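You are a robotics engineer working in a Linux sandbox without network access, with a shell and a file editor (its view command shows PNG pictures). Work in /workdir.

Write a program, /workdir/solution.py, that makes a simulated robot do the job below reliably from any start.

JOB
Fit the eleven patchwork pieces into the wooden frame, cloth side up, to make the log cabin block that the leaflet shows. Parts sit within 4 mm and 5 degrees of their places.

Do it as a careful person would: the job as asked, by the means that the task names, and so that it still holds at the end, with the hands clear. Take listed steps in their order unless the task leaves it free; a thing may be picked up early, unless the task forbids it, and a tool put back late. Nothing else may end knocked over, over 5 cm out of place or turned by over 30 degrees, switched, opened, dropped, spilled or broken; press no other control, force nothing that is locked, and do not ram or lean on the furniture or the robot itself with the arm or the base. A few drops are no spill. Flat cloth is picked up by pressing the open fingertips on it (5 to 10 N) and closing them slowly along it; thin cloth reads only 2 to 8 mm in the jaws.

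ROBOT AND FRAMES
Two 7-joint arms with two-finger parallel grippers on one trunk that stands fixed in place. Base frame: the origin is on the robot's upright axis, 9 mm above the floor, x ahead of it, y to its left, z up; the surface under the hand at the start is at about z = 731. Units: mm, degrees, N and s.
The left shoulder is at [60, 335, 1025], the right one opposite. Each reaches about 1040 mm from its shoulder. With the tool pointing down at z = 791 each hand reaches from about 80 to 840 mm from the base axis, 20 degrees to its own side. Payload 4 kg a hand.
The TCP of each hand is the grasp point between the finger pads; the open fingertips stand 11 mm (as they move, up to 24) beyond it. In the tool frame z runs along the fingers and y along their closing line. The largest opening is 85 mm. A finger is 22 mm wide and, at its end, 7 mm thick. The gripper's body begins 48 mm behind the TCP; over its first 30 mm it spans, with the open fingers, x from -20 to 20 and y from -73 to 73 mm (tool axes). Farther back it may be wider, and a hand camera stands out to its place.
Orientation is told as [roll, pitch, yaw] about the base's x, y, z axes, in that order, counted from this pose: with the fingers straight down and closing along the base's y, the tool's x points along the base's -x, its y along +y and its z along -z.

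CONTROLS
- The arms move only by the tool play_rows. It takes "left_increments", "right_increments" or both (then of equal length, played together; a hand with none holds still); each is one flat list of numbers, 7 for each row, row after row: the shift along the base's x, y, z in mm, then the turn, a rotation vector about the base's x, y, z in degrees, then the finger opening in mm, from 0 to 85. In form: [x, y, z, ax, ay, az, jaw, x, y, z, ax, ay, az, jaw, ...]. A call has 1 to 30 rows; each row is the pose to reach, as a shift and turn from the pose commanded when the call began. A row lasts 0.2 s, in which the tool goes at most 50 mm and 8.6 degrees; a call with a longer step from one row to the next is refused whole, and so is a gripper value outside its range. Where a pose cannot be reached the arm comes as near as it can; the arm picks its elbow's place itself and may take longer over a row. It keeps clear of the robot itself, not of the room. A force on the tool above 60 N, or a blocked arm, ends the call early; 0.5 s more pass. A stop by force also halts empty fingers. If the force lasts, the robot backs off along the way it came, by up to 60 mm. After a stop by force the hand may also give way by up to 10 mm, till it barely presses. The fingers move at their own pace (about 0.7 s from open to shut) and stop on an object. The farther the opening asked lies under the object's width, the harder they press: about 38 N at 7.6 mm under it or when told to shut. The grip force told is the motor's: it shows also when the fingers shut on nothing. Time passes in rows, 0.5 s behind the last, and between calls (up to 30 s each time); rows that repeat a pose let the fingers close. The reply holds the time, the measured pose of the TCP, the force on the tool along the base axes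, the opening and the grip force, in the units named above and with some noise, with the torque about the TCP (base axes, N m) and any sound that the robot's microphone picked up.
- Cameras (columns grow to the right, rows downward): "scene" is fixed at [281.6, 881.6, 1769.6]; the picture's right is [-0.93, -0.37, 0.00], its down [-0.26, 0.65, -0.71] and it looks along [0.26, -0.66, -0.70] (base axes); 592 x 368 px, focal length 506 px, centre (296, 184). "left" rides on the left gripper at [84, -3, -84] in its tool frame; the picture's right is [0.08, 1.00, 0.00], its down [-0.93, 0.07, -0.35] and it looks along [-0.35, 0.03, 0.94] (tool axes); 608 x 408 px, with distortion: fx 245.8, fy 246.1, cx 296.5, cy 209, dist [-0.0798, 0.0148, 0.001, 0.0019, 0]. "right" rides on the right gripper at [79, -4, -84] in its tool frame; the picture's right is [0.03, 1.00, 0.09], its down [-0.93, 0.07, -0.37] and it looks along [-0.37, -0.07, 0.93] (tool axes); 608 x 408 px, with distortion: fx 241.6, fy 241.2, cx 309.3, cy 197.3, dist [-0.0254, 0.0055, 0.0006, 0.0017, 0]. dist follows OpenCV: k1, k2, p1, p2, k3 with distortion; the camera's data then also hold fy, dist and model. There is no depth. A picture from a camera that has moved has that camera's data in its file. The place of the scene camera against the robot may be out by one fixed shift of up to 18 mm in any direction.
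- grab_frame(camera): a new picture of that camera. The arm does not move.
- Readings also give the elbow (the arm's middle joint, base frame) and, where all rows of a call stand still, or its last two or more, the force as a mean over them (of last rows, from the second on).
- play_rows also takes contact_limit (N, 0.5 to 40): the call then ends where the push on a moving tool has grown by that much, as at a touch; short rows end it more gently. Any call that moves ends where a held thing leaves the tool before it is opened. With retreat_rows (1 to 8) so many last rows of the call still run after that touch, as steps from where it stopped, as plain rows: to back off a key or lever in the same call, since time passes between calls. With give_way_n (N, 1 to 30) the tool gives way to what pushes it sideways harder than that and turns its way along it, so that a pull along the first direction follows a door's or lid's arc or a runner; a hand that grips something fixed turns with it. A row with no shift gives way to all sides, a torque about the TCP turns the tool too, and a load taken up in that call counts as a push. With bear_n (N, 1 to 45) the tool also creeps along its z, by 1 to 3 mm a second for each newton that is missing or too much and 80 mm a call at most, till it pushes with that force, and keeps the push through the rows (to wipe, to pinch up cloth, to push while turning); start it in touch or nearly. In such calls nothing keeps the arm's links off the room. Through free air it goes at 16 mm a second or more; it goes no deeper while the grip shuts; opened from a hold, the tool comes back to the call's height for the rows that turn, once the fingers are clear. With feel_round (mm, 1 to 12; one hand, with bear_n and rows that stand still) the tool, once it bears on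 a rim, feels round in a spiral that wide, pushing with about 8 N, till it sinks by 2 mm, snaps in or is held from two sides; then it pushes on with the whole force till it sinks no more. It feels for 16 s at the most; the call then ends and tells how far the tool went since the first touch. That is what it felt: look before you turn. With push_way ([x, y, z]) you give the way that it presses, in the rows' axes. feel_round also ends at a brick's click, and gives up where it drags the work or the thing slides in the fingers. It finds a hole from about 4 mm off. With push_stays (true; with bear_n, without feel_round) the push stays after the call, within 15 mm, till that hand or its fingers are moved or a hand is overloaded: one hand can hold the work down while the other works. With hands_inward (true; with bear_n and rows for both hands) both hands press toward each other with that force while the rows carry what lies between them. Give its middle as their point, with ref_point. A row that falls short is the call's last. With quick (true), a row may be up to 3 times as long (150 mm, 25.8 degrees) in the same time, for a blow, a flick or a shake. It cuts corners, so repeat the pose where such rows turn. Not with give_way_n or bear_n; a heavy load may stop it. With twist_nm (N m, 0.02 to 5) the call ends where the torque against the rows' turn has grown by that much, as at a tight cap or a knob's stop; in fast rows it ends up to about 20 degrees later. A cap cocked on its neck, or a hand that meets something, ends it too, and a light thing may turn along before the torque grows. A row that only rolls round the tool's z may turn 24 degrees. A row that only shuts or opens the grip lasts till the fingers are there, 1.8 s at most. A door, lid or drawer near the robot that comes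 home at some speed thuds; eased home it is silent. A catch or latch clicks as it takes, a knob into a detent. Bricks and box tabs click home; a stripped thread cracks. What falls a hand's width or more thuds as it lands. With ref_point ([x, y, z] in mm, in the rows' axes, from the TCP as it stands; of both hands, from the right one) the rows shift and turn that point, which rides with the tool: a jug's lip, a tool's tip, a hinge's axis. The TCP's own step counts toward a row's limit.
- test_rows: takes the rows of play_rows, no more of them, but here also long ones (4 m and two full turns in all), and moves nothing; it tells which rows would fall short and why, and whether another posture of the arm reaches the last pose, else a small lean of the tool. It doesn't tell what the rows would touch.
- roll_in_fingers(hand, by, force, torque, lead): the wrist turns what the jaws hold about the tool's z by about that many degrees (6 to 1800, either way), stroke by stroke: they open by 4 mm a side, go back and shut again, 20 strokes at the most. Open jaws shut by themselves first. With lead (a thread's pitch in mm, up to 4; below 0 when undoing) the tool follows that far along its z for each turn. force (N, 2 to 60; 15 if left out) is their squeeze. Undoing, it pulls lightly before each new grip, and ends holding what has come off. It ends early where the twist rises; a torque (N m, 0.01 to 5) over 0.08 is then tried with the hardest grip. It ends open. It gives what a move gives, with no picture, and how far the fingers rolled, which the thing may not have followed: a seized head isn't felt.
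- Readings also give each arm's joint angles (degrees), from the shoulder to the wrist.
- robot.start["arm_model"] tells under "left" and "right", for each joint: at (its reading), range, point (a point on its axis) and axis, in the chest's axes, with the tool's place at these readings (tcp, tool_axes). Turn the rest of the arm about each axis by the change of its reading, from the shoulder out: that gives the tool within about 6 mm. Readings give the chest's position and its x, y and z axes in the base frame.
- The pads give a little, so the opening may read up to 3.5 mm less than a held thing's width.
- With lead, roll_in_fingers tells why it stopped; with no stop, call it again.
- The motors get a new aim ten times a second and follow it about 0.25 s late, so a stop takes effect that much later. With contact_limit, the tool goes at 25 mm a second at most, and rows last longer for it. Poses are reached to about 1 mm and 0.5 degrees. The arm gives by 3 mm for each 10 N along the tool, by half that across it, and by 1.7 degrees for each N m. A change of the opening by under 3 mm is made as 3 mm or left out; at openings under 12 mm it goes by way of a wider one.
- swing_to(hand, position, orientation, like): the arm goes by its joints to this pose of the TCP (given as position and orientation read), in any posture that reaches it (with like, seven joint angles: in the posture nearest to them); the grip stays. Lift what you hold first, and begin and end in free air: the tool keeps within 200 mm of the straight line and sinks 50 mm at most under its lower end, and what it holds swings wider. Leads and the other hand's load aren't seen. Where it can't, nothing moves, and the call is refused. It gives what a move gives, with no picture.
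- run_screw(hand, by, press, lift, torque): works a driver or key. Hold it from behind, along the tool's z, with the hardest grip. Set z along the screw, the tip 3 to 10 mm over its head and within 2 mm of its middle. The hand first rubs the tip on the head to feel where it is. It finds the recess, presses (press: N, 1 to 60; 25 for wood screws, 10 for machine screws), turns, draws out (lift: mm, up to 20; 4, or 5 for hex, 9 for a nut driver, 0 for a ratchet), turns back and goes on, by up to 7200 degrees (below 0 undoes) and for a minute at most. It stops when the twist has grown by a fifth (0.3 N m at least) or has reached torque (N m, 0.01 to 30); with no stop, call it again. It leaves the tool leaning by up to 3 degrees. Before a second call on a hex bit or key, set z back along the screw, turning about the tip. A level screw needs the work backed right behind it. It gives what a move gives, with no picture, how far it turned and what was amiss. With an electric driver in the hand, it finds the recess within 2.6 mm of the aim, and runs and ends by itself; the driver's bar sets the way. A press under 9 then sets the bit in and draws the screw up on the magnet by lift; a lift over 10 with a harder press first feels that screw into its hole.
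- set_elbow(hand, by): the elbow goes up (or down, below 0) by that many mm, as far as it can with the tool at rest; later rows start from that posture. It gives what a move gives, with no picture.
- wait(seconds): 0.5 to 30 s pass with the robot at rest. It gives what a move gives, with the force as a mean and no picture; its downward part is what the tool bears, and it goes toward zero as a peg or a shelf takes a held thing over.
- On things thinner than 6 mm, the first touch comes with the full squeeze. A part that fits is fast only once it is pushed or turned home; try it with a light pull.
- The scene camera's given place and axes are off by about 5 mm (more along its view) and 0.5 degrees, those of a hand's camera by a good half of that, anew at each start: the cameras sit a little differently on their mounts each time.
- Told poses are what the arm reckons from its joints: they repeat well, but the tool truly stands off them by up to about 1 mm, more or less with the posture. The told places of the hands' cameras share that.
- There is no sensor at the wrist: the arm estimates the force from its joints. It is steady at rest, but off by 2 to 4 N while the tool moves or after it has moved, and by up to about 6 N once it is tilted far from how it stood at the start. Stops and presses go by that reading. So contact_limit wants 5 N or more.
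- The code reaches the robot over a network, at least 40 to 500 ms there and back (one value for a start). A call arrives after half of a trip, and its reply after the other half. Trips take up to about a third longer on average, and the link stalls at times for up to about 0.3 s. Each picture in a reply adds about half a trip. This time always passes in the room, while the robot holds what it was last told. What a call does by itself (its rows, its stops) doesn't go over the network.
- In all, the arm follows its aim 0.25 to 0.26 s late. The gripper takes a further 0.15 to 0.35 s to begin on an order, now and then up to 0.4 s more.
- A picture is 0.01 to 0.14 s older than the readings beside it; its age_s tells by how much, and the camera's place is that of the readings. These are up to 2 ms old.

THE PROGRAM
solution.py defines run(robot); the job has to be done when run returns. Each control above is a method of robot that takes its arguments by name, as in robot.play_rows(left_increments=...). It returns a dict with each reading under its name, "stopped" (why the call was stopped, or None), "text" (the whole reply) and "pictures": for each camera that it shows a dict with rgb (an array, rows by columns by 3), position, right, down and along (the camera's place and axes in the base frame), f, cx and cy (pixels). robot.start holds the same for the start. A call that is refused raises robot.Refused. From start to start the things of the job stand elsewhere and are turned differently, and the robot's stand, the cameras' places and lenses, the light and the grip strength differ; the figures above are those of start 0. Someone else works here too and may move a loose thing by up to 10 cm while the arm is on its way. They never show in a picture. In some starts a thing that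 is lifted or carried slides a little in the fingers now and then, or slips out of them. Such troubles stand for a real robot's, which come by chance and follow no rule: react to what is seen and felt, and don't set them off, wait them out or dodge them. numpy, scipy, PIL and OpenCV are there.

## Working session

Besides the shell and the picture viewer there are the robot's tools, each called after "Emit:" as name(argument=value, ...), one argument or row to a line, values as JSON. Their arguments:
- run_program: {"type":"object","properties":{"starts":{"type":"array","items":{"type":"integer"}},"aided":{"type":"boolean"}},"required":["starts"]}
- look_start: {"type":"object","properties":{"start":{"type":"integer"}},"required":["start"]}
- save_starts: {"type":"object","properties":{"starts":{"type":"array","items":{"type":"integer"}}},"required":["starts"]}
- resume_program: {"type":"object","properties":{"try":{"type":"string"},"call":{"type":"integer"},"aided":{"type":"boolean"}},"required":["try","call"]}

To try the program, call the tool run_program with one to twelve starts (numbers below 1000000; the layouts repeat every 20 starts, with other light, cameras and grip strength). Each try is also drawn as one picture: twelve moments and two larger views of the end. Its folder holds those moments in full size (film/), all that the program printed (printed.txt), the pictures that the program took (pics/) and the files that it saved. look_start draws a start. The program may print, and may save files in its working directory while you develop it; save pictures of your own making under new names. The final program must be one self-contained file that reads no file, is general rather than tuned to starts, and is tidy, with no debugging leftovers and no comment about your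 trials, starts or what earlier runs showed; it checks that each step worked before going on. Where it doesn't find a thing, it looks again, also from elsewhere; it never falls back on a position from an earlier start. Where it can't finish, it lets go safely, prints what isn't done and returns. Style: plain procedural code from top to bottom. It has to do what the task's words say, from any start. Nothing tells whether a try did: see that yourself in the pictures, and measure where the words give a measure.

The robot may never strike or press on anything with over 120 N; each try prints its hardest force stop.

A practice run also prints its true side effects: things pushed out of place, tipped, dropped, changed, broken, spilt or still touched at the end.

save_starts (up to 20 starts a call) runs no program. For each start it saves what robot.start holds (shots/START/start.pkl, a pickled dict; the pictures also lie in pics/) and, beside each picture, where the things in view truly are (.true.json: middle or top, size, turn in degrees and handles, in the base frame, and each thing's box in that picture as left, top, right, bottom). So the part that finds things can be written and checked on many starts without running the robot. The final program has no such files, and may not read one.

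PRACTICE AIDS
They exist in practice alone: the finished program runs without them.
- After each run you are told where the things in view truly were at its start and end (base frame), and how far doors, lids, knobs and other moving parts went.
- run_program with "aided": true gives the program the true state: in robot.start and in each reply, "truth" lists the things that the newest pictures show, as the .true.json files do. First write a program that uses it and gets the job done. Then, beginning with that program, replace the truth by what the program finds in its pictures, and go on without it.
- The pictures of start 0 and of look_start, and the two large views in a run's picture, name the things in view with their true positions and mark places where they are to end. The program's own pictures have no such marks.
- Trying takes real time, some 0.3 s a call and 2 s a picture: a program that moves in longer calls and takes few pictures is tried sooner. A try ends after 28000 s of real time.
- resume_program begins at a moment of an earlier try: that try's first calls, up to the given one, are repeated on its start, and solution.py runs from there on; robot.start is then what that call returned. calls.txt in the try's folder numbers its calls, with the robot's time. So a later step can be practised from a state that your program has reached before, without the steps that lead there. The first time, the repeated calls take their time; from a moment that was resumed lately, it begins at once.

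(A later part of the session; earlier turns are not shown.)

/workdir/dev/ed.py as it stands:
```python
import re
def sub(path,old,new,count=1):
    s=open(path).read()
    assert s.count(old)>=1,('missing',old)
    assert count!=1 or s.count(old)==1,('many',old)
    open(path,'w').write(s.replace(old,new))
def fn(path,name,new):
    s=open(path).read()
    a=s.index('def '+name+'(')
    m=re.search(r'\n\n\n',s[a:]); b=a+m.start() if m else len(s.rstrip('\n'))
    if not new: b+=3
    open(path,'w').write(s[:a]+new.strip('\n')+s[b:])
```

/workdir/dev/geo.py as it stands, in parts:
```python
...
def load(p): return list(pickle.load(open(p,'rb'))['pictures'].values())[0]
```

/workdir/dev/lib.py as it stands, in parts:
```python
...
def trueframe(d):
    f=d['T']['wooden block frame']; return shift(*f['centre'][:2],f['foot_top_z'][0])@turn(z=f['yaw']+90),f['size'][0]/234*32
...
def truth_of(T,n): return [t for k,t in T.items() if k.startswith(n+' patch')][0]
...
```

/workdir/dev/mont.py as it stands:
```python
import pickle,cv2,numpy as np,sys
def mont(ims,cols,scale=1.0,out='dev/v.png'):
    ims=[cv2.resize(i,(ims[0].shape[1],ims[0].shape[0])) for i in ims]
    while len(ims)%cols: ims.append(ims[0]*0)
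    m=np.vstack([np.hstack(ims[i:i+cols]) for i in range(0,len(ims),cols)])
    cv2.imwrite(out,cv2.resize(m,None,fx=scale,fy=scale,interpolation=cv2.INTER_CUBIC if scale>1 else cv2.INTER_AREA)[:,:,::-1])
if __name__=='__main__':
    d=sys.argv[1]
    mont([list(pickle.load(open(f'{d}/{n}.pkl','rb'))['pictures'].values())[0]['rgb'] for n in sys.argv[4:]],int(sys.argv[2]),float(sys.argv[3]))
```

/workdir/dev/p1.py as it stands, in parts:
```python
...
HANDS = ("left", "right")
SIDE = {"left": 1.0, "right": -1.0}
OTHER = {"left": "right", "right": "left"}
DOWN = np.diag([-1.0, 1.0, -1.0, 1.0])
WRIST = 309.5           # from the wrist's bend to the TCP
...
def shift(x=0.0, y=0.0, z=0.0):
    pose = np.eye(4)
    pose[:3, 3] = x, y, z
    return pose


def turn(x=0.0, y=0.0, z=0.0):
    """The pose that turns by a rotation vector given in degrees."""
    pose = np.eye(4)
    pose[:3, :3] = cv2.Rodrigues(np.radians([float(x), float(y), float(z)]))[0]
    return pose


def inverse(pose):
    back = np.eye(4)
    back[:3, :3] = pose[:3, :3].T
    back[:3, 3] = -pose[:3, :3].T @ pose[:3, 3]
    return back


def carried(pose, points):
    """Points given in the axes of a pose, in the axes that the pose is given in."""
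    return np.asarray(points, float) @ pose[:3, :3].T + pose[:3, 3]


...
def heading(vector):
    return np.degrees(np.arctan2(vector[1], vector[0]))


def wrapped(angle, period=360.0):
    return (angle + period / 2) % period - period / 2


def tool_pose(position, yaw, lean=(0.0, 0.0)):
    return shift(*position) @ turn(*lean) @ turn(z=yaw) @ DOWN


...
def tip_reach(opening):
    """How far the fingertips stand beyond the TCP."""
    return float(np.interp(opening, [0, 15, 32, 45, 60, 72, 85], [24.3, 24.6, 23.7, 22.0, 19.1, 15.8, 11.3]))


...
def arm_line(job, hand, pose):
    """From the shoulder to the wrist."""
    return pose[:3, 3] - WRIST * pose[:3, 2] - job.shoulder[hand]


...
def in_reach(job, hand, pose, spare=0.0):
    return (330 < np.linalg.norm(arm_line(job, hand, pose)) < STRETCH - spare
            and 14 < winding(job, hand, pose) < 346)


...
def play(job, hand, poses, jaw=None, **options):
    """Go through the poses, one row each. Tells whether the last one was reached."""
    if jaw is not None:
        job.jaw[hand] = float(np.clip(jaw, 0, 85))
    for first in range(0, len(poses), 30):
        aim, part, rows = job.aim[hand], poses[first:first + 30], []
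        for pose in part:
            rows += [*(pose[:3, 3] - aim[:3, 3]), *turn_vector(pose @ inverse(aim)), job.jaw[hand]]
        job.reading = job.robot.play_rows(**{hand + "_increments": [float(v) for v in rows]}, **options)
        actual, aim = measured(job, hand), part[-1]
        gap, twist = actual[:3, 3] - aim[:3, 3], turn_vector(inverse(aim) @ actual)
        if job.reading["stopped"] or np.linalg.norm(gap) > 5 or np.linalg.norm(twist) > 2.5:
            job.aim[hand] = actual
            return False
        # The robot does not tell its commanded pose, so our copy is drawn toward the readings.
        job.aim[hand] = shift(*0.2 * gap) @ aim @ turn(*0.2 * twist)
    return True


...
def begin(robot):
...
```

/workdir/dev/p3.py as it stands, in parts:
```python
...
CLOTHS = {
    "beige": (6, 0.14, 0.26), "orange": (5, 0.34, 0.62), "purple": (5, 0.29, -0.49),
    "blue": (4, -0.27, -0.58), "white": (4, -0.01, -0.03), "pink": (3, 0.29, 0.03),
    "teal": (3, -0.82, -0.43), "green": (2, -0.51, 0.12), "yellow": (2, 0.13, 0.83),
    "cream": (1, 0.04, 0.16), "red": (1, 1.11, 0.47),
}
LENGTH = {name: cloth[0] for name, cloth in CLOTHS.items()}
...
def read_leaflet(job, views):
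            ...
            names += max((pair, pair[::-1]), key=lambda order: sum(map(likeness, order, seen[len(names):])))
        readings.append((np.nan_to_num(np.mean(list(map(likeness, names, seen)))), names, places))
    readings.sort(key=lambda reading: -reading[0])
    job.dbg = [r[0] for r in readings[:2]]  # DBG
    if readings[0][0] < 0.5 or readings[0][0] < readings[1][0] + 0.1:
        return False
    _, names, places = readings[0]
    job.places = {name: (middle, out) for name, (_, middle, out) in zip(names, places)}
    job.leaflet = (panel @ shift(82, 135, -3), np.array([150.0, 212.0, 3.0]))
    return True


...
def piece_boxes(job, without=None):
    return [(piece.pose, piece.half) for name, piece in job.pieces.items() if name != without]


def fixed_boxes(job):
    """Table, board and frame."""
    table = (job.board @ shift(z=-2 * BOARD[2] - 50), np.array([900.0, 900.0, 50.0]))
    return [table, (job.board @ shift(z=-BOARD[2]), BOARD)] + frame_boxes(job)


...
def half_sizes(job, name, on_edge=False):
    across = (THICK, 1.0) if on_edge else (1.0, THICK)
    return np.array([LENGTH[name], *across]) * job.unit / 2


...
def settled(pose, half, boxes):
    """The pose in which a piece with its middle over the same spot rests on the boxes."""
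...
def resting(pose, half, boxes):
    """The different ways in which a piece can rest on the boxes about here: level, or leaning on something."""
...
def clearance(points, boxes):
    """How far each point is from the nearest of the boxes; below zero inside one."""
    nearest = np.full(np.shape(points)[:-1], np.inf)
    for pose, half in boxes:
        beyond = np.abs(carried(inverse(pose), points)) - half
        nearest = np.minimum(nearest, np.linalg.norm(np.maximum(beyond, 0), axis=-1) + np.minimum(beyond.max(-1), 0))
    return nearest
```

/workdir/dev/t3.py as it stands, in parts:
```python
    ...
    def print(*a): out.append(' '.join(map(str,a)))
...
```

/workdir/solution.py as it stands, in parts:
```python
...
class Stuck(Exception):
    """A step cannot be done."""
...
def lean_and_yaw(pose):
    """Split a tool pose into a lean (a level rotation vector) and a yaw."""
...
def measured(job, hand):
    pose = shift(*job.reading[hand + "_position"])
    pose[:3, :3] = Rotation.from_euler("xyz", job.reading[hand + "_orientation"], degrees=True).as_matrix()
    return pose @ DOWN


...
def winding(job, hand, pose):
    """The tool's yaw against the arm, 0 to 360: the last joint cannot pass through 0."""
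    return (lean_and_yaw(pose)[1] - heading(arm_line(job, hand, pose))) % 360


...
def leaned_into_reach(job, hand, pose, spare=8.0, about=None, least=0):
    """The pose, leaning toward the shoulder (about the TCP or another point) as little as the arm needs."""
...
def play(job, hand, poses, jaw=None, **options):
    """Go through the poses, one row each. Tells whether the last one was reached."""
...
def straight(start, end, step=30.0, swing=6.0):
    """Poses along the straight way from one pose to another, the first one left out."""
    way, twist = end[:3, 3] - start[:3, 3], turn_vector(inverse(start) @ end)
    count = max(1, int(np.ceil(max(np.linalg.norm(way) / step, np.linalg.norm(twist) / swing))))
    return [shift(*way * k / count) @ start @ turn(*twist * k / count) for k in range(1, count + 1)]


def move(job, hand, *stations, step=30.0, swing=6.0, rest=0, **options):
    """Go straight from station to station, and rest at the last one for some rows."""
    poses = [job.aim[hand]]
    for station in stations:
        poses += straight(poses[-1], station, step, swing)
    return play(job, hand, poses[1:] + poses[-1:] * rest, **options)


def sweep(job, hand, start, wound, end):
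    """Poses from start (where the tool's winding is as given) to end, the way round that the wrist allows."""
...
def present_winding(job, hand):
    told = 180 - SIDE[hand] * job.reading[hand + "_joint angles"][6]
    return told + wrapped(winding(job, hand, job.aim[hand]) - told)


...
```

```bash
cd /workdir && cat > dev/p4.py <<'E'


# ---------------------------------------------------------------- planning

FINGER = 7.5            # thickness of a fingertip
GAP = 13.0              # room for a finger between a piece that is set down and its outer neighbour
DIP = 4.0               # how far a tilted piece's low end goes under the wall's top
STANDOFF = 3.5          # how far from that wall it comes down
SNUG = 0.8              # how far a piece is taken past the point where it should touch


def gripper_balls(opening):
    """Rows of x, y, z and radius, in the tool's axes, that outline the fingers, the camera and the wrist."""
    tip, half = tip_reach(opening), opening / 2
    balls = [(x, side * (half + y), tip - z, 0) for side, x, y, z in
             product((1, -1), np.linspace(-11, 11, 5), (0, FINGER / 2, FINGER), (0, 7, 15, 26))]
    for side in (1, -1):
        balls += [(0, side * (half + 12), tip - 50, 18), (0, side * (half / 2 + 32), -64, 22), (55, side * 25, -180, 35)]
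    return np.array(balls + [(0, 0, -90, 42), (85, 0, -97, 33), (0, 0, -150, 50), (0, 0, -230, 50), (0, 0, -WRIST, 60)])


def piece_balls(half):
    """The same for a piece, in its own axes."""
    along = np.linspace(-half[0], half[0], 1 + round(half[0] / 4))
    return np.array([(x, y * half[1], z * half[2], 0) for x, y, z in product(along, (-1, -0.3, 0.3, 1), (-1, 0, 1))])


def room(poses, balls, boxes):
    """The least gap between the boxes and the balls at any of the poses."""
    points = np.array([carried(pose, balls[:, :3]) for pose in poses])
    return (clearance(points, boxes) - balls[:, 3]).min()


def lowest(pose, balls):
    return (carried(pose, balls[:, :3])[:, 2] - balls[:, 3]).min()


def parked(job, hand):
    """Where a hand waits while the other one works."""
    side = SIDE[hand]
    return tool_pose([490, side * np.clip(side * job.board[1, 3] + 460, 350, 520), job.board[2, 3] + 170], side * 50)


def tall_boxes(job, hand):
    """What a hand has to go round: the leaflet, the clutter and the other hand."""
    other = (parked(job, OTHER[hand]) @ shift(30, 0, -160), np.array([90.0, 80.0, 190.0]))
    return [job.leaflet, other] + job.clutter


def workable(job, hand, poses, opening):
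    """Whether the hand reaches all the poses, clear of the tall things."""
    return (all(in_reach(job, hand, pose, 2.0) for pose in poses)
            and room(poses, gripper_balls(opening), tall_boxes(job, hand)) > 4)


def place_of(job, name):
    """A piece's pose in the finished block, with its y pointing outward."""
    middle, out = job.places[name]
    return job.frame @ shift(*middle * job.unit, (FLOOR + THICK / 2) * job.unit) @ turn(z=heading(out) - 90)


def enclosed(job, name):
    """Whether a fitted piece lies on the inner side of this one's place, too."""
    cells = [((k - (LENGTH[name] - 1) / 2) * job.unit, -job.unit, 0) for k in range(LENGTH[name])]
    fitted = [(place_of(job, other), half_sizes(job, other)) for other in job.fitted]
    return clearance(carried(place_of(job, name), cells), fitted).min() < 0


def laying(job, hand, name, hold, roll):
    """The tool poses that lay a piece, held as given and rolled by so many degrees, into its place.

    The place is only 2 mm longer than the piece. So one end dips in first, away from its wall, and
    slides up to that wall; then the other end has all the play as it comes down. The poses are:
    dipped, touching, level, down.
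    """
    place, half, slack = place_of(job, name), half_sizes(job, name), (INNER - 3) * job.unit
    end, side = np.sign(-arm_line(job, hand, place @ hold) @ place[:3, :2])
    walled = enclosed(job, name)

    def wall(x, y):
        beyond = carried(inverse(job.frame) @ place, [x * (half[0] + 8), y * (half[1] + 8), 0])
        return job.unit * (RIM - FLOOR if np.abs(beyond[:2]).max() > INNER * job.unit else THICK)

    def pose(back, height, pitch, bank):
        across = slack + SNUG - back if walled else -side * GAP
        corner = shift(end * (half[0] + slack + SNUG - back), side * (half[1] + across), height + DIP - half[2])
        return (place @ corner @ turn(y=end * pitch) @ turn(x=-side * bank)
                @ shift(-end * half[0], -side * half[1], half[2] - DIP) @ hold)

    height = wall(end, 0) - DIP
    pitch = np.degrees(np.arcsin(max(wall(-end, 0) + 3.5 - height, 0) / (2 * half[0])))
    bank = np.degrees(np.arcsin((wall(0, -side) + 3.5 - height) / (2 * half[1]))) if walled else 0
    poses = [pose(back, height, pitch, max(roll, bank)) for back in (STANDOFF + SNUG, 0)] + [pose(0, height, 0, roll)]
    ground = place[2, 3] + (half[2] if walled else -half[2])
    return poses + [shift(z=-min(height, lowest(poses[-1], gripper_balls(job.unit)) - ground - 1.2)) @ poses[-1]]


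def layings(job, hand, name, hold, roll):
    """The workable ways to lay a piece that is held as given."""
    quarters = range(0, 360, 90 if LENGTH[name] == 1 and enclosed(job, name) else 180)
    ways = [laying(job, hand, name, turn(z=quarter) @ hold, roll) for quarter in quarters]
    return [poses for poses in ways if workable(job, hand, [shift(z=25) @ poses[0]] + poses, job.unit)]


def hold_of(half, offset, pitch, roll, depth):
    """The tool's pose in a piece's axes when it holds it across, with the pads' lowest corner so deep."""
    middle = depth - 11 * abs(np.sin(np.radians(pitch))) - half[1] * abs(np.sin(np.radians(roll)))
    return (shift(offset, 0, half[2] - middle) @ turn(x=roll) @ turn(y=pitch) @ DOWN
            @ shift(z=-tip_reach(2 * half[1])))


def grasps(job, name, piece, rolls, depths):
    """The grasps of a piece that are in reach, each with its cost. The fingers' room is not checked yet."""
    half, found = piece.half, []
    count = int((half[0] - 11) / 9)
    offsets = np.linspace(-1, 1, 2 * count + 1) * (half[0] - 12) * (count > 0)
    quarters = range(0, 360, 90 if half[0] == half[1] else 180)
    for offset, pitch, roll, depth in product(offsets, range(-48, 49, 8), rolls, depths):
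        hold = hold_of(half, offset, pitch, roll, depth)
        for hand in HANDS:
            near_end = carried(inverse(hold @ job.mount[hand]), half * [-1, 0, 1])
            astray = max(0.0, -SIDE[hand] * carried(inverse(job.board), piece.pose[:3, 3])[1])
            cost = ((pitch / 16) ** 2 + (offset / 30) ** 2 + (roll / 4) ** 2 + (max(depths) - depth) / 1.5
                    + 4 * (near_end[1] < -0.52 * near_end[2]) + (astray / 120) ** 2)
            for quarter in quarters:
                tool = piece.pose @ turn(z=quarter) @ hold
                if in_reach(job, hand, tool, 4.0):
                    found.append(SimpleNamespace(hand=hand, quarter=quarter, hold=hold, roll=roll, tool=tool, cost=cost))
    return found


def approach(piece, grasp, height):
    """The tool's pose so far above a grasp, on the way that keeps the piece between the pads."""
    way = (piece.pose @ turn(z=grasp.quarter) @ turn(x=grasp.roll))[:3, 2]
    return shift(*way * height) @ piece.pose @ turn(z=grasp.quarter) @ grasp.hold


def best_grasp(job, name, piece, candidates, further_cost):
    """The cheapest of the grasps for which there is room and a way to go on, with its opening; or None."""
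    near = [(pose, half) for pose, half in fixed_boxes(job) + piece_boxes(job, name)
            if clearance(piece.pose[:3, 3], [(pose, half)]) < piece.half[0] + 110]
    best = None
    for grasp in sorted(candidates, key=lambda grasp: grasp.cost):
        if best and grasp.cost >= best.cost:
            break
        poses = [approach(piece, grasp, height) for height in (0, 6, 40)]
        width = 2 * piece.half[1] + 2 * piece.half[2] * abs(np.sin(np.radians(grasp.roll)))
        if room(poses[:1], gripper_balls(width), near) < 1.0:
            continue
        for margin, cost in ((10, 0), (7, 1), (4.5, 3), (2.5, 8)):
            grasp.opening = width + 2 * margin
            if (grasp.opening <= 85 and room(poses[:2], gripper_balls(grasp.opening), near) > 1.5
                    and workable(job, grasp.hand, poses[::2], grasp.opening)):
                grasp.cost += cost + further_cost(grasp)
                if grasp.cost < (best.cost if best else np.inf):
                    best = grasp
                break
    return best


BANKS = range(0, 15, 2)


def direct_grasp(job, name, piece):
    """The best grasp with which a piece can go straight into its place, or None."""
    walled = enclosed(job, name)

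    def laying_cost(grasp):
        for roll in BANKS:
            if layings(job, grasp.hand, name, grasp.hold, roll):
                return (roll / (1.5 if walled else 4)) ** 2
        return np.inf

    depths = [7.0] if walled else [2 * piece.half[2] - 4.5, 8.5, 6.0]
    return best_grasp(job, name, piece, grasps(job, name, piece, [0], depths), laying_cost)


def any_grasp(job, name, piece):
    """The best grasp with which a piece can be lifted at all, or None."""
    depths = 2 * piece.half[2] - np.array([3.5, 6.5, 9.5])
    return best_grasp(job, name, piece, grasps(job, name, piece, (0, 5, -5, 10, -10), depths), lambda grasp: 0.0)
E
python3 - <<'E'
import sys; sys.path.insert(0,'dev')
from ed import *
sub('dev/p3.py',"(panel @ shift(82, 135, -3), np.array([150.0, 212.0, 3.0]))","(panel @ shift(82, 135, -20), np.array([150.0, 212.0, 20.0]))")
E
cat >> dev/lib.py <<'E'
import json
def shotjob(st):
    T={}
    for f in glob.glob(f'/workdir/shots/{st}/pics/*.true.json'):
        d=json.load(open(f)); d=d if isinstance(d,list) else d.get('things',d)
        for t in d: T[t['name']]=t
    s=pickle.load(open(f'/workdir/shots/{st}/start.pkl','rb'))
    job=begin(SimpleNamespace(start=s))
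    if 'wooden block frame' not in T: return None,T
    job.frame,job.unit=trueframe(dict(T=T)); job.board=job.frame.copy()
    ref=pickle.load(open('/workdir/runs/005_start0/job2.pkl','rb')); job.places=ref.places
    job.leaflet=(job.board@inverse(ref.board)@ref.leaflet[0]@shift(z=ref.leaflet[1][2]-20),np.array([150.,212,20]))
    if 'log cabin leaflet' in T:
        tl=T['log cabin leaflet']; job.leaflet=(shift(*tl['centre'])@turn(z=tl['yaw']+90)@shift(-22,0,-2)@turn(y=-62)@shift(z=-17),job.leaflet[1])
    job.clutter=[(job.board@shift(220,-515,156),np.array([145,70,165.])),(job.board@shift(305,450,13),np.array([70,70,23.]))]
    job.pieces={}; job.fitted=[]
    for n in CLOTHS:
        try: t=truth_of(T,n)
        except IndexError: continue
        half=half_sizes(job,n); P=shift(*t['centre'])@turn(z=t['yaw'])
        if t['tilt']>1: P=min(resting(P,half,fixed_boxes(job)),key=lambda r:abs(np.degrees(np.arccos(min(1,r[2,2])))-t['tilt']))
        job.pieces[n]=SimpleNamespace(pose=P,half=half,conviction=1,level=t['tilt']<=1)
    return job,T
E
cat > dev/t5.py <<'E'
from lib import *
from multiprocessing import Pool
def one(st):
    job,T=shotjob(st)
    if job is None: return f'{st} no frame'
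    out=[];costs=[];t=time.time()
    for n in job.places:
        if n in job.pieces:
            pc=job.pieces[n]; g=direct_grasp(job,n,pc) if pc.level else None
            costs.append(round(g.cost) if g else None)
            if not g:
                a=any_grasp(job,n,pc); B=inverse(job.board)@pc.pose
                out.append(f"      {n} tilt {truth_of(T,n)['tilt']} {pc.pose[:2,3].round()} {B[:3,3].round()} {round(wrapped(heading(B[:3,0]),180))} -> "+(f'{a.hand} roll {a.roll} cost {a.cost:.1f}' if a else 'NONE'))
        job.pieces[n]=SimpleNamespace(pose=place_of(job,n),half=half_sizes(job,n),level=True); job.fitted.append(n)
    return '\n'.join([f'{st} {job.frame[:2,3]} {costs} {time.time()-t:.0f}s']+out)
for r in Pool(2).imap(one,[*range(20),*range(40,60)]): print(r,flush=True)
E
export OMP_NUM_THREADS=1; time python3 dev/t5.py
```

```text
0 [687. -59.] [0, 0, 4, 0, 0, 0, 0, None, 0, 0, 0] 1s
      green tilt 0 [873. 243.] [148. 322.   8.] -65 -> left roll 10 cost 8.5
1 [655. -52.] [0, None, 0, 0, 0, 0, 0, 0, 0, 0, 0] 1s
      orange tilt 7 [ 466. -189.] [-179. -150.    6.] -47 -> right roll 0 cost 0.0
2 no frame
3 [625.   3.] [0, 0, 0, 0, 0, 0, 0, 0, None, 0, 0] 1s
      yellow tilt 17 [792. 335.] [173. 329.   5.] -74 -> NONE
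4 [710. 113.] [None, None, 8, 0, 1, 0, 7, 6, 0, None, 0] 4s
      beige tilt 10 [ 779. -268.] [  15. -387.    6.] 19 -> right roll 0 cost 0.4
      orange tilt 17 [731. 504.] [ 75. 384.   6.] -10 -> left roll 0 cost 0.0
      cream tilt 20 [556. -39.] [-174. -129.    4.] 54 -> right roll 0 cost 0.0
5 [682. -47.] [1, 1, 1, 0, 0, 0, 0, 0, None, 0, 0] 1s
      yellow tilt 0 [808. 260.] [157. 292.   8.] 70 -> left roll -5 cost 1.7
6 [668. -59.] [0, 0, 2, 0, 0, 1, 0, 0, 0, 0, 0] 1s
7 [669.  68.] [None, None, 3, 0, 0, None, 1, 0, 0, 0, 0] 2s
      beige tilt 9 [ 654. -325.] [ -22. -393.    6.] -18 -> right roll 0 cost 0.3
      orange tilt 26 [825. 459.] [163. 388.   4.] -30 -> left roll 5 cost 5.6
      pink tilt 21 [ 848. -204.] [ 174. -275.    5.] 85 -> NONE
8 [643.  67.] [1, 0, 1, 0, 0, 0, 1, 0, 0, 0, 0] 1s
9 [648.  76.] [0, 0, 2, 0, 0, 0, 0, 0, 0, 1, 0] 1s
10 [648. -11.] [0, 0, 0, 0, 0, 0, 0, 0, None, None, 0] 1s
      yellow tilt 20 [686. 388.] [ 52. 397.   4.] 8 -> left roll -5 cost 1.6
      cream tilt 23 [ 476. -146.] [-177. -129.    3.] 82 -> right roll 0 cost 0.0
11 [633. -75.] [1, 0, 1, 0, None, 0, 0, 0, None, 0, 0] 1s
      white tilt 6 [631. 328.] [  5. 403.   6.] -65 -> left roll 0 cost 0.0
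      yellow tilt 15 [797. 205.] [169. 277.   7.] -55 -> left roll 5 cost 3.9
12 [650. -19.] [0, 0, 0, 0, 0, 0, 0, 0, 0, 0, 0] 1s
13 [664. -12.] [1, 0, 0, 0, 0, 0, None, 0, 2, 0, 0] 1s
      teal tilt 0 [782. 189.] [125. 197.   8.] 80 -> left roll 5 cost 1.6
14 [ 695. -119.] [1, 0, 6, 0, 0, 0, 2, 0, None, 0, 0] 2s
      yellow tilt 16 [871. 123.] [167. 248.   7.] 3 -> left roll 0 cost 6.2
15 [651.  13.] [1, 0, 0, 0, 0, None, 0, 0, 0, 0, 0] 1s
      pink tilt 0 [799. 133.] [156. 109.   8.] 80 -> left roll 10 cost 6.2
16 [690. 117.] [1, 0, 0, 1, 0, 1, 0, 1, 0, 3, 1] 1s
17 [681. -64.] [0, 1, 0, None, 0, 0, None, 0, 0, 0, 0] 2s
      blue tilt 21 [ 496. -265.] [-171. -213.    6.] -85 -> right roll 0 cost 0.3
      teal tilt 0 [836. -38.] [153.  37.   8.] 84 -> right roll 10 cost 15.0
18 [684. -22.] [1, 0, 1, 0, 0, 0, 0, 0, None, 0, 0] 1s
      yellow tilt 0 [ 834. -105.] [141. -98.   8.] -86 -> NONE
19 [712.  85.] [1, 4, 6, 1, 0, 1, 6, 4, 0, 0, 0] 3s
40 [687. -59.] [0, 0, 4, 0, 0, 0, 0, None, 0, 0, 0] 1s
      green tilt 0 [873. 243.] [148. 322.   8.] -65 -> left roll 10 cost 8.5
41 [655. -52.] [0, None, 0, 0, 0, 0, 0, 0, 0, 0, 0] 1s
      orange tilt 7 [ 466. -189.] [-179. -150.    6.] -47 -> right roll 0 cost 0.0
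42 [718. -84.] [None, 5, 1, None, 0, 2, 0, 0, 0, 1, 0] 3s
      beige tilt 7 [ 759. -483.] [ 110. -386.    7.] 36 -> right roll 10 cost 6.6
      blue tilt 0 [881. 249.] [103. 356.   8.] -75 -> NONE
43 [625.   3.] [0, 0, 0, 0, 0, 0, 0, 0, None, 0, 0] 1s
      yellow tilt 17 [792. 335.] [173. 329.   5.] -74 -> NONE
44 [710. 113.] [None, None, 8, 0, 1, 0, 7, 6, 0, None, 0] 4s
      beige tilt 10 [ 779. -268.] [  15. -387.    6.] 19 -> right roll 0 cost 0.1
      orange tilt 17 [731. 504.] [ 75. 384.   6.] -10 -> left roll 0 cost 0.0
      cream tilt 20 [556. -39.] [-174. -129.    4.] 54 -> right roll 0 cost 0.0
45 [682. -47.] [0, 1, 1, 0, 0, 0, 0, 0, None, 0, 0] 1s
      yellow tilt 0 [808. 260.] [157. 292.   8.] 70 -> left roll -5 cost 1.7
46 [668. -59.] [0, 0, 2, 0, 0, 1, 0, 0, 0, 0, 0] 1s
47 [669.  68.] [None, None, 3, 0, 0, None, 1, 0, 0, 0, 0] 2s
      beige tilt 9 [ 654. -325.] [ -22. -393.    6.] -18 -> right roll 0 cost 0.3
      orange tilt 26 [825. 459.] [163. 388.   4.] -30 -> left roll 5 cost 5.6
      pink tilt 21 [ 848. -204.] [ 174. -275.    5.] 85 -> NONE
48 [643.  67.] [1, 0, 1, 0, 0, 0, 1, 0, 0, 0, 0] 1s
49 [648.  76.] [0, 0, 2, 0, 0, 0, 0, 0, 0, 1, 0] 1s
50 [648. -11.] [0, 0, 0, 0, 0, 0, 0, 0, None, None, 0] 1s
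      yellow tilt 20 [686. 387.] [ 52. 396.   4.] 8 -> left roll 0 cost 0.3
      cream tilt 23 [ 476. -146.] [-177. -129.    3.] 82 -> right roll 0 cost 0.0
51 [633. -75.] [1, 0, 1, 0, None, 0, 0, 0, None, 0, 0] 1s
      white tilt 6 [631. 328.] [  5. 403.   6.] -65 -> left roll 0 cost 0.0
      yellow tilt 15 [797. 205.] [169. 277.   7.] -55 -> left roll 5 cost 3.9
52 [650. -19.] [0, 0, 0, 0, 0, 0, 0, 0, 0, 0, 0] 1s
53 [664. -12.] [0, 0, 1, 0, 0, 0, None, 0, 2, 0, 0] 1s
      teal tilt 0 [782. 189.] [125. 197.   8.] 80 -> left roll 5 cost 1.6
54 [ 695. -119.] [0, 0, 6, 0, 0, 0, 2, 0, None, 0, 0] 2s
      yellow tilt 16 [871. 123.] [167. 248.   7.] 3 -> left roll 0 cost 6.2
55 [651.  13.] [1, 0, 0, 0, 0, None, 0, 0, 0, 0, 0] 1s
      pink tilt 0 [799. 133.] [156. 109.   8.] 80 -> left roll 10 cost 6.2
56 [690. 117.] [1, 0, 0, 1, 0, 1, 0, 1, 0, 3, 1] 1s
57 [681. -64.] [1, 1, 1, None, 0, 0, None, 0, 0, 0, 0] 2s
      blue tilt 21 [ 496. -265.] [-171. -213.    6.] -85 -> right roll 0 cost 0.3
      teal tilt 0 [836. -38.] [153.  37.   8.] 84 -> right roll 10 cost 15.0
58 [684. -22.] [1, 0, 1, 0, 0, 0, 0, 0, None, 0, 0] 1s
      yellow tilt 0 [ 834. -105.] [141. -98.   8.] -86 -> NONE
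59 [712.  85.] [1, 2, 6, 1, 0, 1, 6, 2, 0, 0, 0] 3s
real	0m27.876s
user	0m51.118s
sys	0m0.206s
```

```bash
cd /workdir && cat > dev/p5.py <<'E'


# ------------------------------------------------------------ getting about

def hand_balls(job, hand):
    """The outline of a hand with what it holds."""
    balls = gripper_balls(job.reading[hand + "_opening"])
    if job.held and job.held.hand == hand:
        load = piece_balls(job.held.half)
        load[:, :3] = carried(inverse(job.held.hold), load[:, :3])
        balls = np.vstack([balls, load])
    return balls


def raised(job, pose, balls):
    """The pose, lifted if need be so that the balls pass over all the low things."""
    ceiling = max([job.board[2, 3] + 24] + [carried(pose, CORNERS * half)[:, 2].max() for pose, half in piece_boxes(job)])
    return shift(z=max(0.0, ceiling + 12 - lowest(pose, balls))) @ pose


def route(job, hand, goal):
    """Poses, one a row, that lead over the low things and round the tall ones to the goal."""
    balls, boxes = hand_balls(job, hand), tall_boxes(job, hand)
    ends = [raised(job, pose, balls) for pose in (job.aim[hand], goal)]
    home = np.append(carried(job.board, [-130, 110 * SIDE[hand], 0])[:2], 0)
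    wanted, best = min(15.0, room(ends, balls, boxes) - 1), (-np.inf, [])
    for part in (0, 0.2, 0.4, 0.7, 1):
        first, last = (shift(*part * (home - pose[:3, 3] * [1, 1, 0])) @ pose for pose in ends)
        wound = present_winding(job, hand) + wrapped(winding(job, hand, first) - winding(job, hand, ends[0]))
        stations = [first] + [raised(job, pose, balls) for pose in sweep(job, hand, first, wound, last)] + [ends[1]]
        free = room(stations, balls, boxes) - 20 * (not (6 < wound < 354 and 6 < winding(job, hand, last) < 354))
        if free > best[0]:
            best = free, stations
        if free > wanted:
            break
    note(job, 'tight route', best[0]) if best[0] < 4 else None  # DBG
    poses = [job.aim[hand]]
    for station in [ends[0]] + best[1] + [goal]:
        if not np.allclose(station, poses[-1], atol=0.003):
            poses += straight(poses[-1], station, 20.0 if station is goal or station is ends[0] else 42.0, 8.0)
    return poses[1:] + [goal]


def travel(job, hand, goal, jaw=None):
    """Take a hand to a pose in free air, with the other hand out of its way."""
    other = OTHER[hand]
    if np.linalg.norm((job.aim[other] - parked(job, other))[:3, 3]) > 25:
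        if not play(job, other, route(job, other, parked(job, other))):
            raise Stuck(f"the {other} hand did not get out of the way")
    if not play(job, hand, route(job, hand, goal), jaw):
        raise Stuck(f"the {hand} hand did not arrive ({job.reading['stopped'] or 'it fell short'})")
E
cat > dev/dbg.py <<'E'


import pickle  # DBG
np.set_printoptions(precision=1, suppress=True, linewidth=200)  # DBG
def note(job, *words): print(f"[{job.reading['time']:.0f}]", *[round(float(w), 2) if isinstance(w, (float, np.floating)) else w for w in words])  # DBG
E
cat > dev/build.py <<'E'
import sys,glob
parts=[open(p).read() for p in sorted(glob.glob('/workdir/dev/p[0-9].py'))]
if len(sys.argv)>1 and sys.argv[1]=='final':
    s=''.join(l for l in ''.join(parts).splitlines(True) if '# DBG' not in l)
else:
    s=''.join(parts)+open('/workdir/dev/dbg.py').read()+''.join('\n\n'+open(p).read() for p in sys.argv[1:])
open('/workdir/solution.py','w').write(s); compile(s,'s','exec'); print(len(s.splitlines()),'lines')
E
cat > dev/x0.py <<'E'
def truejob(robot):
    job=begin(robot); job.T={}; job.held=None; job.pieces={}; job.clutter=[]; job.fitted=[]
    def upd(r):
        for t in r['truth']: job.T[t['name'].split()[0]]=t
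    job.upd=upd; upd(robot.start)
    job.board=shift(670,0,749); job.leaflet=(job.board@shift(180,0,0)@turn(y=-62)@shift(150,0,-20),np.array([150.,270,20]))
    for h in HANDS: play(job,h,route(job,h,parked(job,h)))
    upd(robot.grab_frame(camera='scene'))
    f=job.T['wooden']; job.frame=shift(*f['centre'][:2],f['foot_top_z'][0])@turn(z=f['yaw']+90); job.unit=f['size'][0]/234*32; job.board=job.frame.copy()
    job.leaflet=(job.board@shift(185,0,-9)@turn(y=-62)@shift(150,0,-20),np.array([150.,230,20]))
    return job
E
cat > dev/x1.py <<'E'
def run(robot):
    job=truejob(robot); T=job.T
    n={625:'yellow',669:'pink',718:'blue',684:'yellow'}[int(job.frame[0,3])]
    t=T[n]; half=half_sizes(job,n); P=settled(shift(*t['centre'])@turn(z=t['yaw']),half,fixed_boxes(job))
    B=inverse(job.board)@P; h='left' if B[1,3]>0 else 'right'
    way=job.board[:3,:3]@([0,-100,0] if int(job.frame[0,3])==684 else [-50,0,0])
    top=carried(P,[0,0,half[2]]); balls=gripper_balls(0)
    tool=leaned_into_reach(job,h,tool_pose(top+[0,0,24],heading(top-job.shoulder[h])+SIDE[h]*90),6,top)
    pts=carried(tool,balls[:120,:3]); d=(pts-top)@P[:3,2]; c=pts[d<d.min()+1].mean(0)
    tool=shift(*top-c)@tool
    print(n,t,lean_and_yaw(tool))
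    travel(job,h,shift(z=12)@tool,0)
    move(job,h,shift(z=-8)@tool,step=2,contact_limit=5); print(job.reading['text'])
    job.upd(robot.grab_frame(camera=h)); print(T[n]['centre'],T[n]['yaw'],T[n]['tilt'])
    move(job,h,shift(*way)@job.aim[h],step=4,bear_n=7,push_way=[0,0,-1]); print(job.reading['text'])
    job.upd(robot.grab_frame(camera=h)); print(T[n]['centre'],T[n]['yaw'],T[n]['tilt'])
    print('aim',job.aim[h][:3,3],measured(job,h)[:3,3])
    move(job,h,shift(z=40)@job.aim[h]); print('aim',job.aim[h][:3,3],measured(job,h)[:3,3])
    job.upd(robot.grab_frame(camera=h)); print(T[n]['centre'],T[n]['yaw'],T[n]['tilt'])
    if int(job.frame[0,3])!=625: return
    # underside
    for m in CLOTHS:
        if m in T: job.pieces[m]=SimpleNamespace(pose=shift(*T[m]['centre'])@turn(z=T[m]['yaw']),half=half_sizes(job,m),level=True)
    m='teal'; pc=job.pieces[m]; g=any_grasp(job,m,pc); h=g.hand
    travel(job,h,approach(pc,g,40),g.opening); move(job,h,g.tool,step=5); play(job,h,[g.tool]*3,job.unit-10)
    job.held=SimpleNamespace(hand=h,half=pc.half,hold=g.hold)
    travel(job,h,tool_pose([560,SIDE[h]*100,950],SIDE[h]*90))
    move(job,h,tool_pose([560,0,950],SIDE[h]*90,(-SIDE[h]*90,0))); print(job.reading[h+'_position'],job.reading[h+'_joint angles'])
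    o=OTHER[h]
    play(job,o,route(job,o,tool_pose([560,SIDE[o]*300,950],SIDE[o]*90)))
    move(job,o,tool_pose([560,SIDE[o]*90,950],SIDE[o]*90,(-SIDE[o]*90,0)),jaw=85); print(job.reading[o+'_position'],job.reading[o+'_joint angles'])
    robot.grab_frame(camera=o); robot.grab_frame(camera=h); robot.grab_frame(camera='scene')
E
python3 dev/build.py dev/x0.py dev/x1.py
```

```text
1166 lines
```

Emit:
run_program(
  starts=[3,7],
  aided=true,
)

```text
start 3: the program ran to its end; ended at 62 s after 23 calls; force stops 0; side effects: cabin teal is still touched; picture: runs/007_start3/film.png
truly, at the start (base frame, mm): red patchwork square middle [520.0, 150.0, 763.0], turned 178.0 degrees; cream patchwork square middle [504.0, -145.0, 763.0], turned -108.0 degrees; yellow patchwork strip middle [792.0, 335.0, 760.0], turned 108.0 degrees; green patchwork strip middle [678.0, -166.0, 763.0], turned -137.0 degrees; teal patchwork strip middle [765.0, 172.0, 763.0], turned 102.0 degrees; pink patchwork strip middle [777.0, -294.0, 763.0], turned 8.0 degrees; white patchwork strip middle [622.0, 244.0, 763.0], turned 45.0 degrees; blue patchwork strip middle [548.0, -238.0, 763.0], turned -173.0 degrees; purple patchwork strip middle [600.0, 359.0, 763.0], turned 5.0 degrees; orange patchwork strip middle [658.0, -273.0, 763.0], turned 14.0 degrees; beige patchwork strip middle [643.0, -340.0, 763.0], turned -176.0 degrees; wooden block frame middle [625.0, 3.0, 762.0], turned -89.0 degrees; red-edged project board middle [625.0, 3.0, 750.0], turned -89.0 degrees
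truly, at the end (base frame, mm): red patchwork square middle [520.0, 150.0, 763.0], turned 178.0 degrees; cream patchwork square middle [504.0, -145.0, 763.0], turned -108.0 degrees; yellow patchwork strip middle [768.0, 335.0, 763.0], turned 110.0 degrees; green patchwork strip middle [677.0, -166.0, 763.0], turned -137.0 degrees; teal patchwork strip middle [560.0, -21.0, 950.0], turned 90.0 degrees; pink patchwork strip middle [777.0, -294.0, 763.0], turned 8.0 degrees; white patchwork strip middle [621.0, 244.0, 763.0], turned 45.0 degrees; blue patchwork strip middle [548.0, -238.0, 763.0], turned -173.0 degrees; purple patchwork strip middle [600.0, 360.0, 763.0], turned 5.0 degrees; orange patchwork strip middle [657.0, -273.0, 763.0], turned 14.0 degrees; beige patchwork strip middle [643.0, -340.0, 763.0], turned -176.0 degrees; wooden block frame middle [624.0, 3.0, 762.0], turned -89.0 degrees; red-edged project board middle [624.0, 4.0, 750.0], turned -89.0 degrees; log cabin leaflet middle [918.0, -22.0, 878.0], turned -89.0 degrees
yellow {'name': 'yellow patchwork strip', 'centre': [792.0, 335.0, 760.0], 'size': [64.0, 32.0, 16.0], 'yaw': 108.0, 'tilt': 17, 'foot_top_z': [745.0, 775.0]} (array([ 0., -3.]), np.float64(90.00354470593808))
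time: 23.4
left_position: [801.5, 335.2, 790.6]
left_orientation: [-2.8, 0.2, 90.1]
left_wrist_force: [0.6, -0.3, 1.6]
left_torque: [-0.01, 0.01, -0.02]
left_opening: 0.0
left_grip_force: 18.1
left_joint angles: [-1.7, 78.9, -11.8, 13.0, 11.5, 85.6, 89.0]
left_elbow: [472.0, 348.0, 1106.9]
right_position: [489.8, -460.1, 919.2]
right_orientation: [0.3, 0.0, -49.8]
right_wrist_force: [0.2, -1.5, 1.4]
right_torque: [0.1, 0.03, 0.15]
right_opening: 85.2
right_grip_force: 0.1
right_joint angles: [-8.7, 26.3, 12.1, 97.6, -6.7, 56.6, 153.5]
right_elbow: [244.0, -364.0, 1401.0]
left joints allow a turn about the tool's z of: [90.0, -270.0]
chest position: [0.1, -0.0, 1024.9]
chest axes: [[1.0, 0.0, 0.0], [0.0, 1.0, 0.0], [0.0, 0.0, 1.0]]
stopped in row 10 (left hand): the force on the tool changed by as much as was asked; the commanded pose now lies on the row's line, as far along as the tool got
[792.0, 335.0, 760.0] 108.0 17
time: 27.2
left_position: [754.0, 332.7, 794.7]
left_orientation: [-3.6, 0.0, 90.0]
left_wrist_force: [6.3, -0.8, 7.5]
left_torque: [-0.06, 0.28, 0.01]
left_opening: 0.0
left_grip_force: 13.0
left_joint angles: [-4.4, 64.9, -12.4, 45.1, 12.1, 67.4, 85.1]
left_elbow: [439.1, 365.0, 1204.9]
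right_position: [489.7, -460.2, 919.2]
right_orientation: [0.3, 0.0, -49.8]
right_wrist_force: [-0.5, 0.0, 1.1]
right_torque: [-0.02, -0.14, 0.03]
right_opening: 85.2
right_grip_force: 0.1
right_joint angles: [-8.7, 26.3, 12.1, 97.6, -6.6, 56.6, 153.5]
right_elbow: [244.0, -364.0, 1401.0]
left joints allow a turn about the tool's z of: [100.0, -280.0]
chest position: [-0.0, -0.1, 1024.9]
chest axes: [[1.0, 0.0, 0.0001], [0.0, 1.0, 0.0001], [-0.0001, -0.0001, 1.0]]
[768.0, 335.0, 764.0] 110.0 4
aim [754.  332.7 794.7] [754.  332.7 794.7]
aim [750.1 334.  826.2] [750.1 334.  826.2]
[768.0, 335.0, 763.0] 110.0 0
[560.9, 0.0, 950.7] [-33.6, 90.2, -74.3, 92.6, -23.1, 34.3, 118.5]
[559.8, -90.0, 950.7] [-17.9, 61.9, -15.9, 93.5, -74.9, 81.9, 152.0]

start 7: the program ran to its end; ended at 25 s after 11 calls; force stops 0; side effects: none; picture: runs/007_start7/film.png
truly, at the start (base frame, mm): red patchwork square middle [510.0, 118.0, 762.0], turned 34.0 degrees; cream patchwork square middle [526.0, 288.0, 762.0], turned -104.0 degrees; yellow patchwork strip middle [741.0, -116.0, 762.0], turned -22.0 degrees; green patchwork strip middle [813.0, 379.0, 762.0], turned 4.0 degrees; teal patchwork strip middle [728.0, 217.0, 762.0], turned -172.0 degrees; pink patchwork strip middle [848.0, -204.0, 759.0], turned 86.0 degrees; white patchwork strip middle [646.0, 353.0, 762.0], turned 4.0 degrees; blue patchwork strip middle [538.0, -179.0, 762.0], turned 90.0 degrees; purple patchwork strip middle [697.0, -194.0, 762.0], turned -37.0 degrees; orange patchwork strip middle [825.0, 459.0, 758.0], turned 151.0 degrees; beige patchwork strip middle [654.0, -325.0, 760.0], turned 163.0 degrees; wooden block frame middle [669.0, 68.0, 761.0], turned -89.0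 degrees; red-edged project board middle [669.0, 68.0, 749.0], turned -89.0 degrees
truly, at the end (base frame, mm): red patchwork square middle [510.0, 118.0, 762.0], turned 34.0 degrees; cream patchwork square middle [526.0, 288.0, 762.0], turned -104.0 degrees; yellow patchwork strip middle [741.0, -116.0, 762.0], turned -22.0 degrees; green patchwork strip middle [813.0, 379.0, 762.0], turned 4.0 degrees; teal patchwork strip middle [728.0, 217.0, 762.0], turned -172.0 degrees; pink patchwork strip middle [805.0, -205.0, 762.0], turned 85.0 degrees; white patchwork strip middle [646.0, 353.0, 762.0], turned 4.0 degrees; blue patchwork strip middle [538.0, -179.0, 762.0], turned 90.0 degrees; purple patchwork strip middle [697.0, -194.0, 762.0], turned -37.0 degrees; orange patchwork strip middle [825.0, 459.0, 758.0], turned 151.0 degrees; beige patchwork strip middle [654.0, -325.0, 760.0], turned 163.0 degrees; pattern binder middle [910.0, -428.0, 914.0], turned -85.0 degrees; wooden block frame middle [669.0, 68.0, 761.0], turned -89.0 degrees; red-edged project board middle [669.0, 68.0, 749.0], turned -89.0 degrees; log cabin leaflet middle [955.0, 112.0, 877.0], turned -89.0 degrees; orange thread reel middle [450.0, 840.0, 764.0], turned -72.0 degrees
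pink {'name': 'pink patchwork strip', 'centre': [848.0, -204.0, 759.0], 'size': [94.0, 31.0, 16.0], 'yaw': 86.0, 'tilt': 21, 'foot_top_z': [744.0, 773.0]} (array([  2.4, -14.8]), np.float64(-80.6147476199783))
time: 17.5
left_position: [490.2, 520.2, 924.5]
left_orientation: [0.2, 0.2, 49.9]
left_wrist_force: [0.5, 0.0, 0.5]
left_torque: [0.01, 0.09, -0.05]
left_opening: 85.2
left_grip_force: 0.2
left_joint angles: [-57.9, 42.0, -59.0, 90.7, 37.8, 69.6, 121.6]
left_elbow: [200.1, 569.1, 1341.0]
right_position: [853.6, -211.9, 788.9]
right_orientation: [15.2, 0.2, -80.8]
right_wrist_force: [0.8, 2.1, 1.2]
right_torque: [-0.11, -0.05, 0.07]
right_opening: 0.0
right_grip_force: 33.0
right_joint angles: [5.4, 77.6, -19.8, 19.4, 20.0, 69.0, 87.2]
right_elbow: [469.1, -297.0, 1117.0]
right joints allow a turn about the tool's z of: [270.0, -90.0]
chest position: [-0.1, 0.1, 1024.9]
chest axes: [[1.0, 0.0, 0.0], [0.0, 1.0, 0.0], [0.0, 0.0, 1.0]]
stopped in row 11 (right hand): the force on the tool changed by as much as was asked; the commanded pose now lies on the row's line, as far along as the tool got
[848.0, -204.0, 759.0] 86.0 23
time: 21.7
left_position: [490.2, 520.2, 924.5]
left_orientation: [0.2, 0.2, 49.9]
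left_wrist_force: [-0.4, 0.4, 1.6]
left_torque: [-0.04, 0.0, -0.04]
left_opening: 85.2
left_grip_force: 0.1
left_joint angles: [-57.9, 42.0, -59.0, 90.7, 37.7, 69.6, 121.6]
left_elbow: [200.1, 569.1, 1341.0]
right_position: [806.5, -212.8, 793.3]
right_orientation: [15.7, 0.0, -80.9]
right_wrist_force: [2.4, 1.2, 5.8]
right_torque: [0.07, -0.2, -0.1]
right_opening: 0.0
right_grip_force: 33.3
right_joint angles: [2.5, 65.9, -19.1, 46.6, 21.2, 54.2, 80.8]
right_elbow: [443.0, -318.8, 1197.9]
right joints allow a turn about the tool's z of: [280.0, -100.0]
chest position: [-0.2, 0.2, 1024.9]
chest axes: [[1.0, 0.0, 0.0001], [0.0, 1.0, -0.0001], [-0.0001, 0.0001, 1.0]]
[809.0, -204.0, 762.0] 85.0 0
aim [ 806.5 -212.8  793.3] [ 806.5 -212.8  793.3]
aim [ 803.  -212.9  825.9] [ 803.  -212.9  825.9]
[805.0, -205.0, 762.0] 85.0 0
```

```bash
cd /workdir && ls runs/007_start3/pics | grep png; cat runs/007_start3/calls.txt | cut -c1-200 | sed -n 5,14p; python3 -c "
import sys; sys.path.insert(0,'dev')
from mont import *; import glob
f=sorted(glob.glob('runs/007_start3/pics/*.png'))
mont([cv2.imread(x)[:,:,::-1] for x in f[-6:]],3,0.9)"
```

```text
000_left.png
000_right.png
000_scene.png
006_scene.png
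010_left.png
012_left.png
015_left.png
030_right.png
031_left.png
032_scene.png
5 20.6 s play_rows
6 23.4 s play_rows
7 23.7 s grab_frame
8 27.2 s play_rows
9 27.5 s grab_frame
10 28.8 s play_rows
11 29.2 s grab_frame
12 36.3 s play_rows
13 37.7 s play_rows
14 40.1 s play_rows
```

View /workdir/dev/v.png

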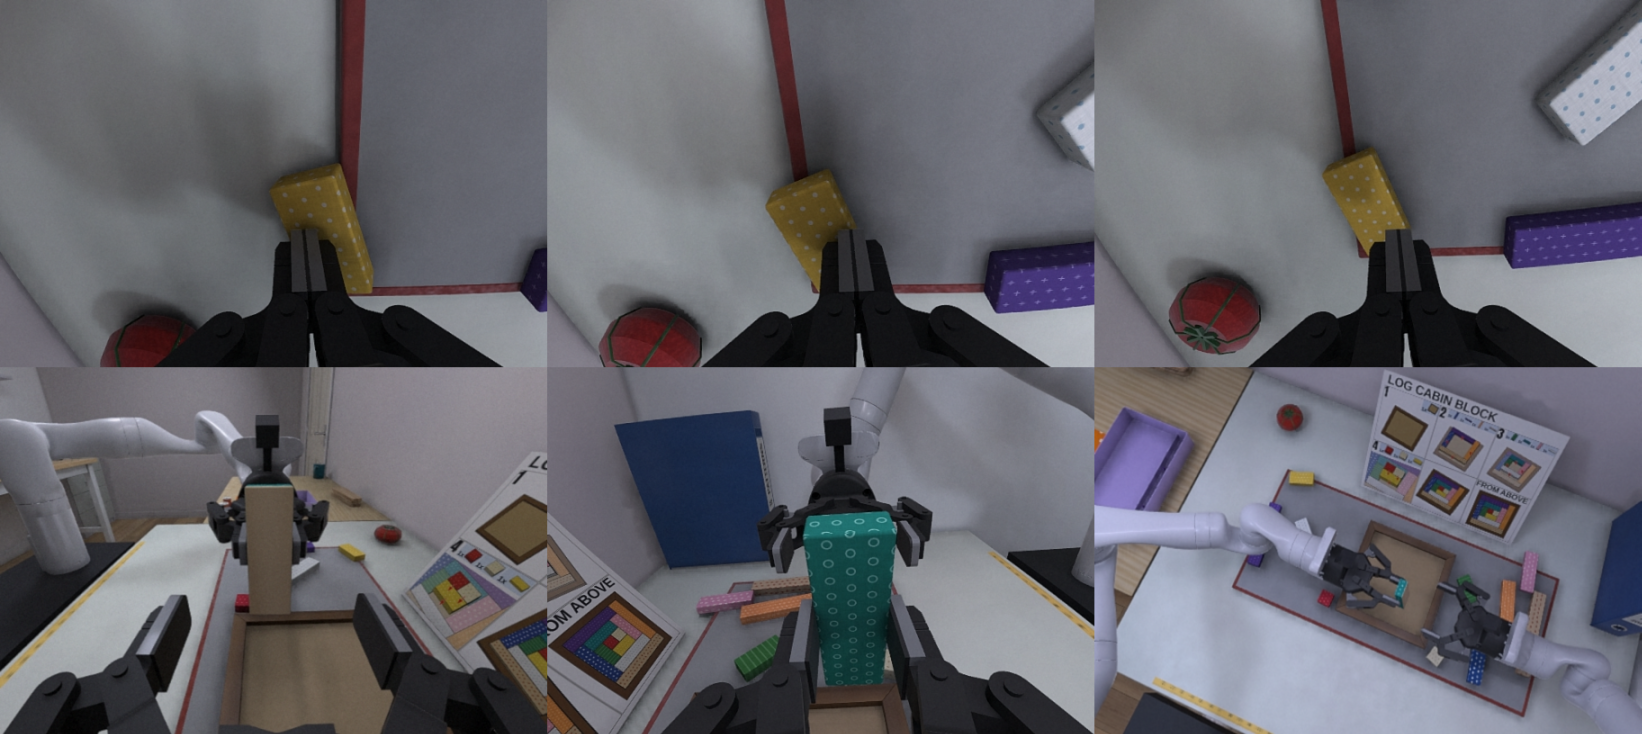

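```bash
cd /workdir && python3 - <<'E'
import sys; sys.path.insert(0,'dev')
from ed import *
sub('dev/p1.py','''        job.aim[hand] = shift(*0.2 * gap) @ aim @ turn(*0.2 * twist)
''','''        gap *= 1.0 if np.linalg.norm(gap) > 1.7 else 0.2
        twist *= 1.0 if np.linalg.norm(twist) > 0.9 else 0.2
        job.aim[hand] = shift(*gap) @ aim @ turn(*twist)
''')
sub('dev/x1.py',"print(job.reading['text'])","print(job.reading[h+'_position'],job.reading[h+'_wrist_force'])",0)
sub('dev/x1.py',"[-50,0,0]","[-20,10,0]")
E
python3 dev/build.py dev/x0.py dev/x1.py
```

```text
1168 lines
```

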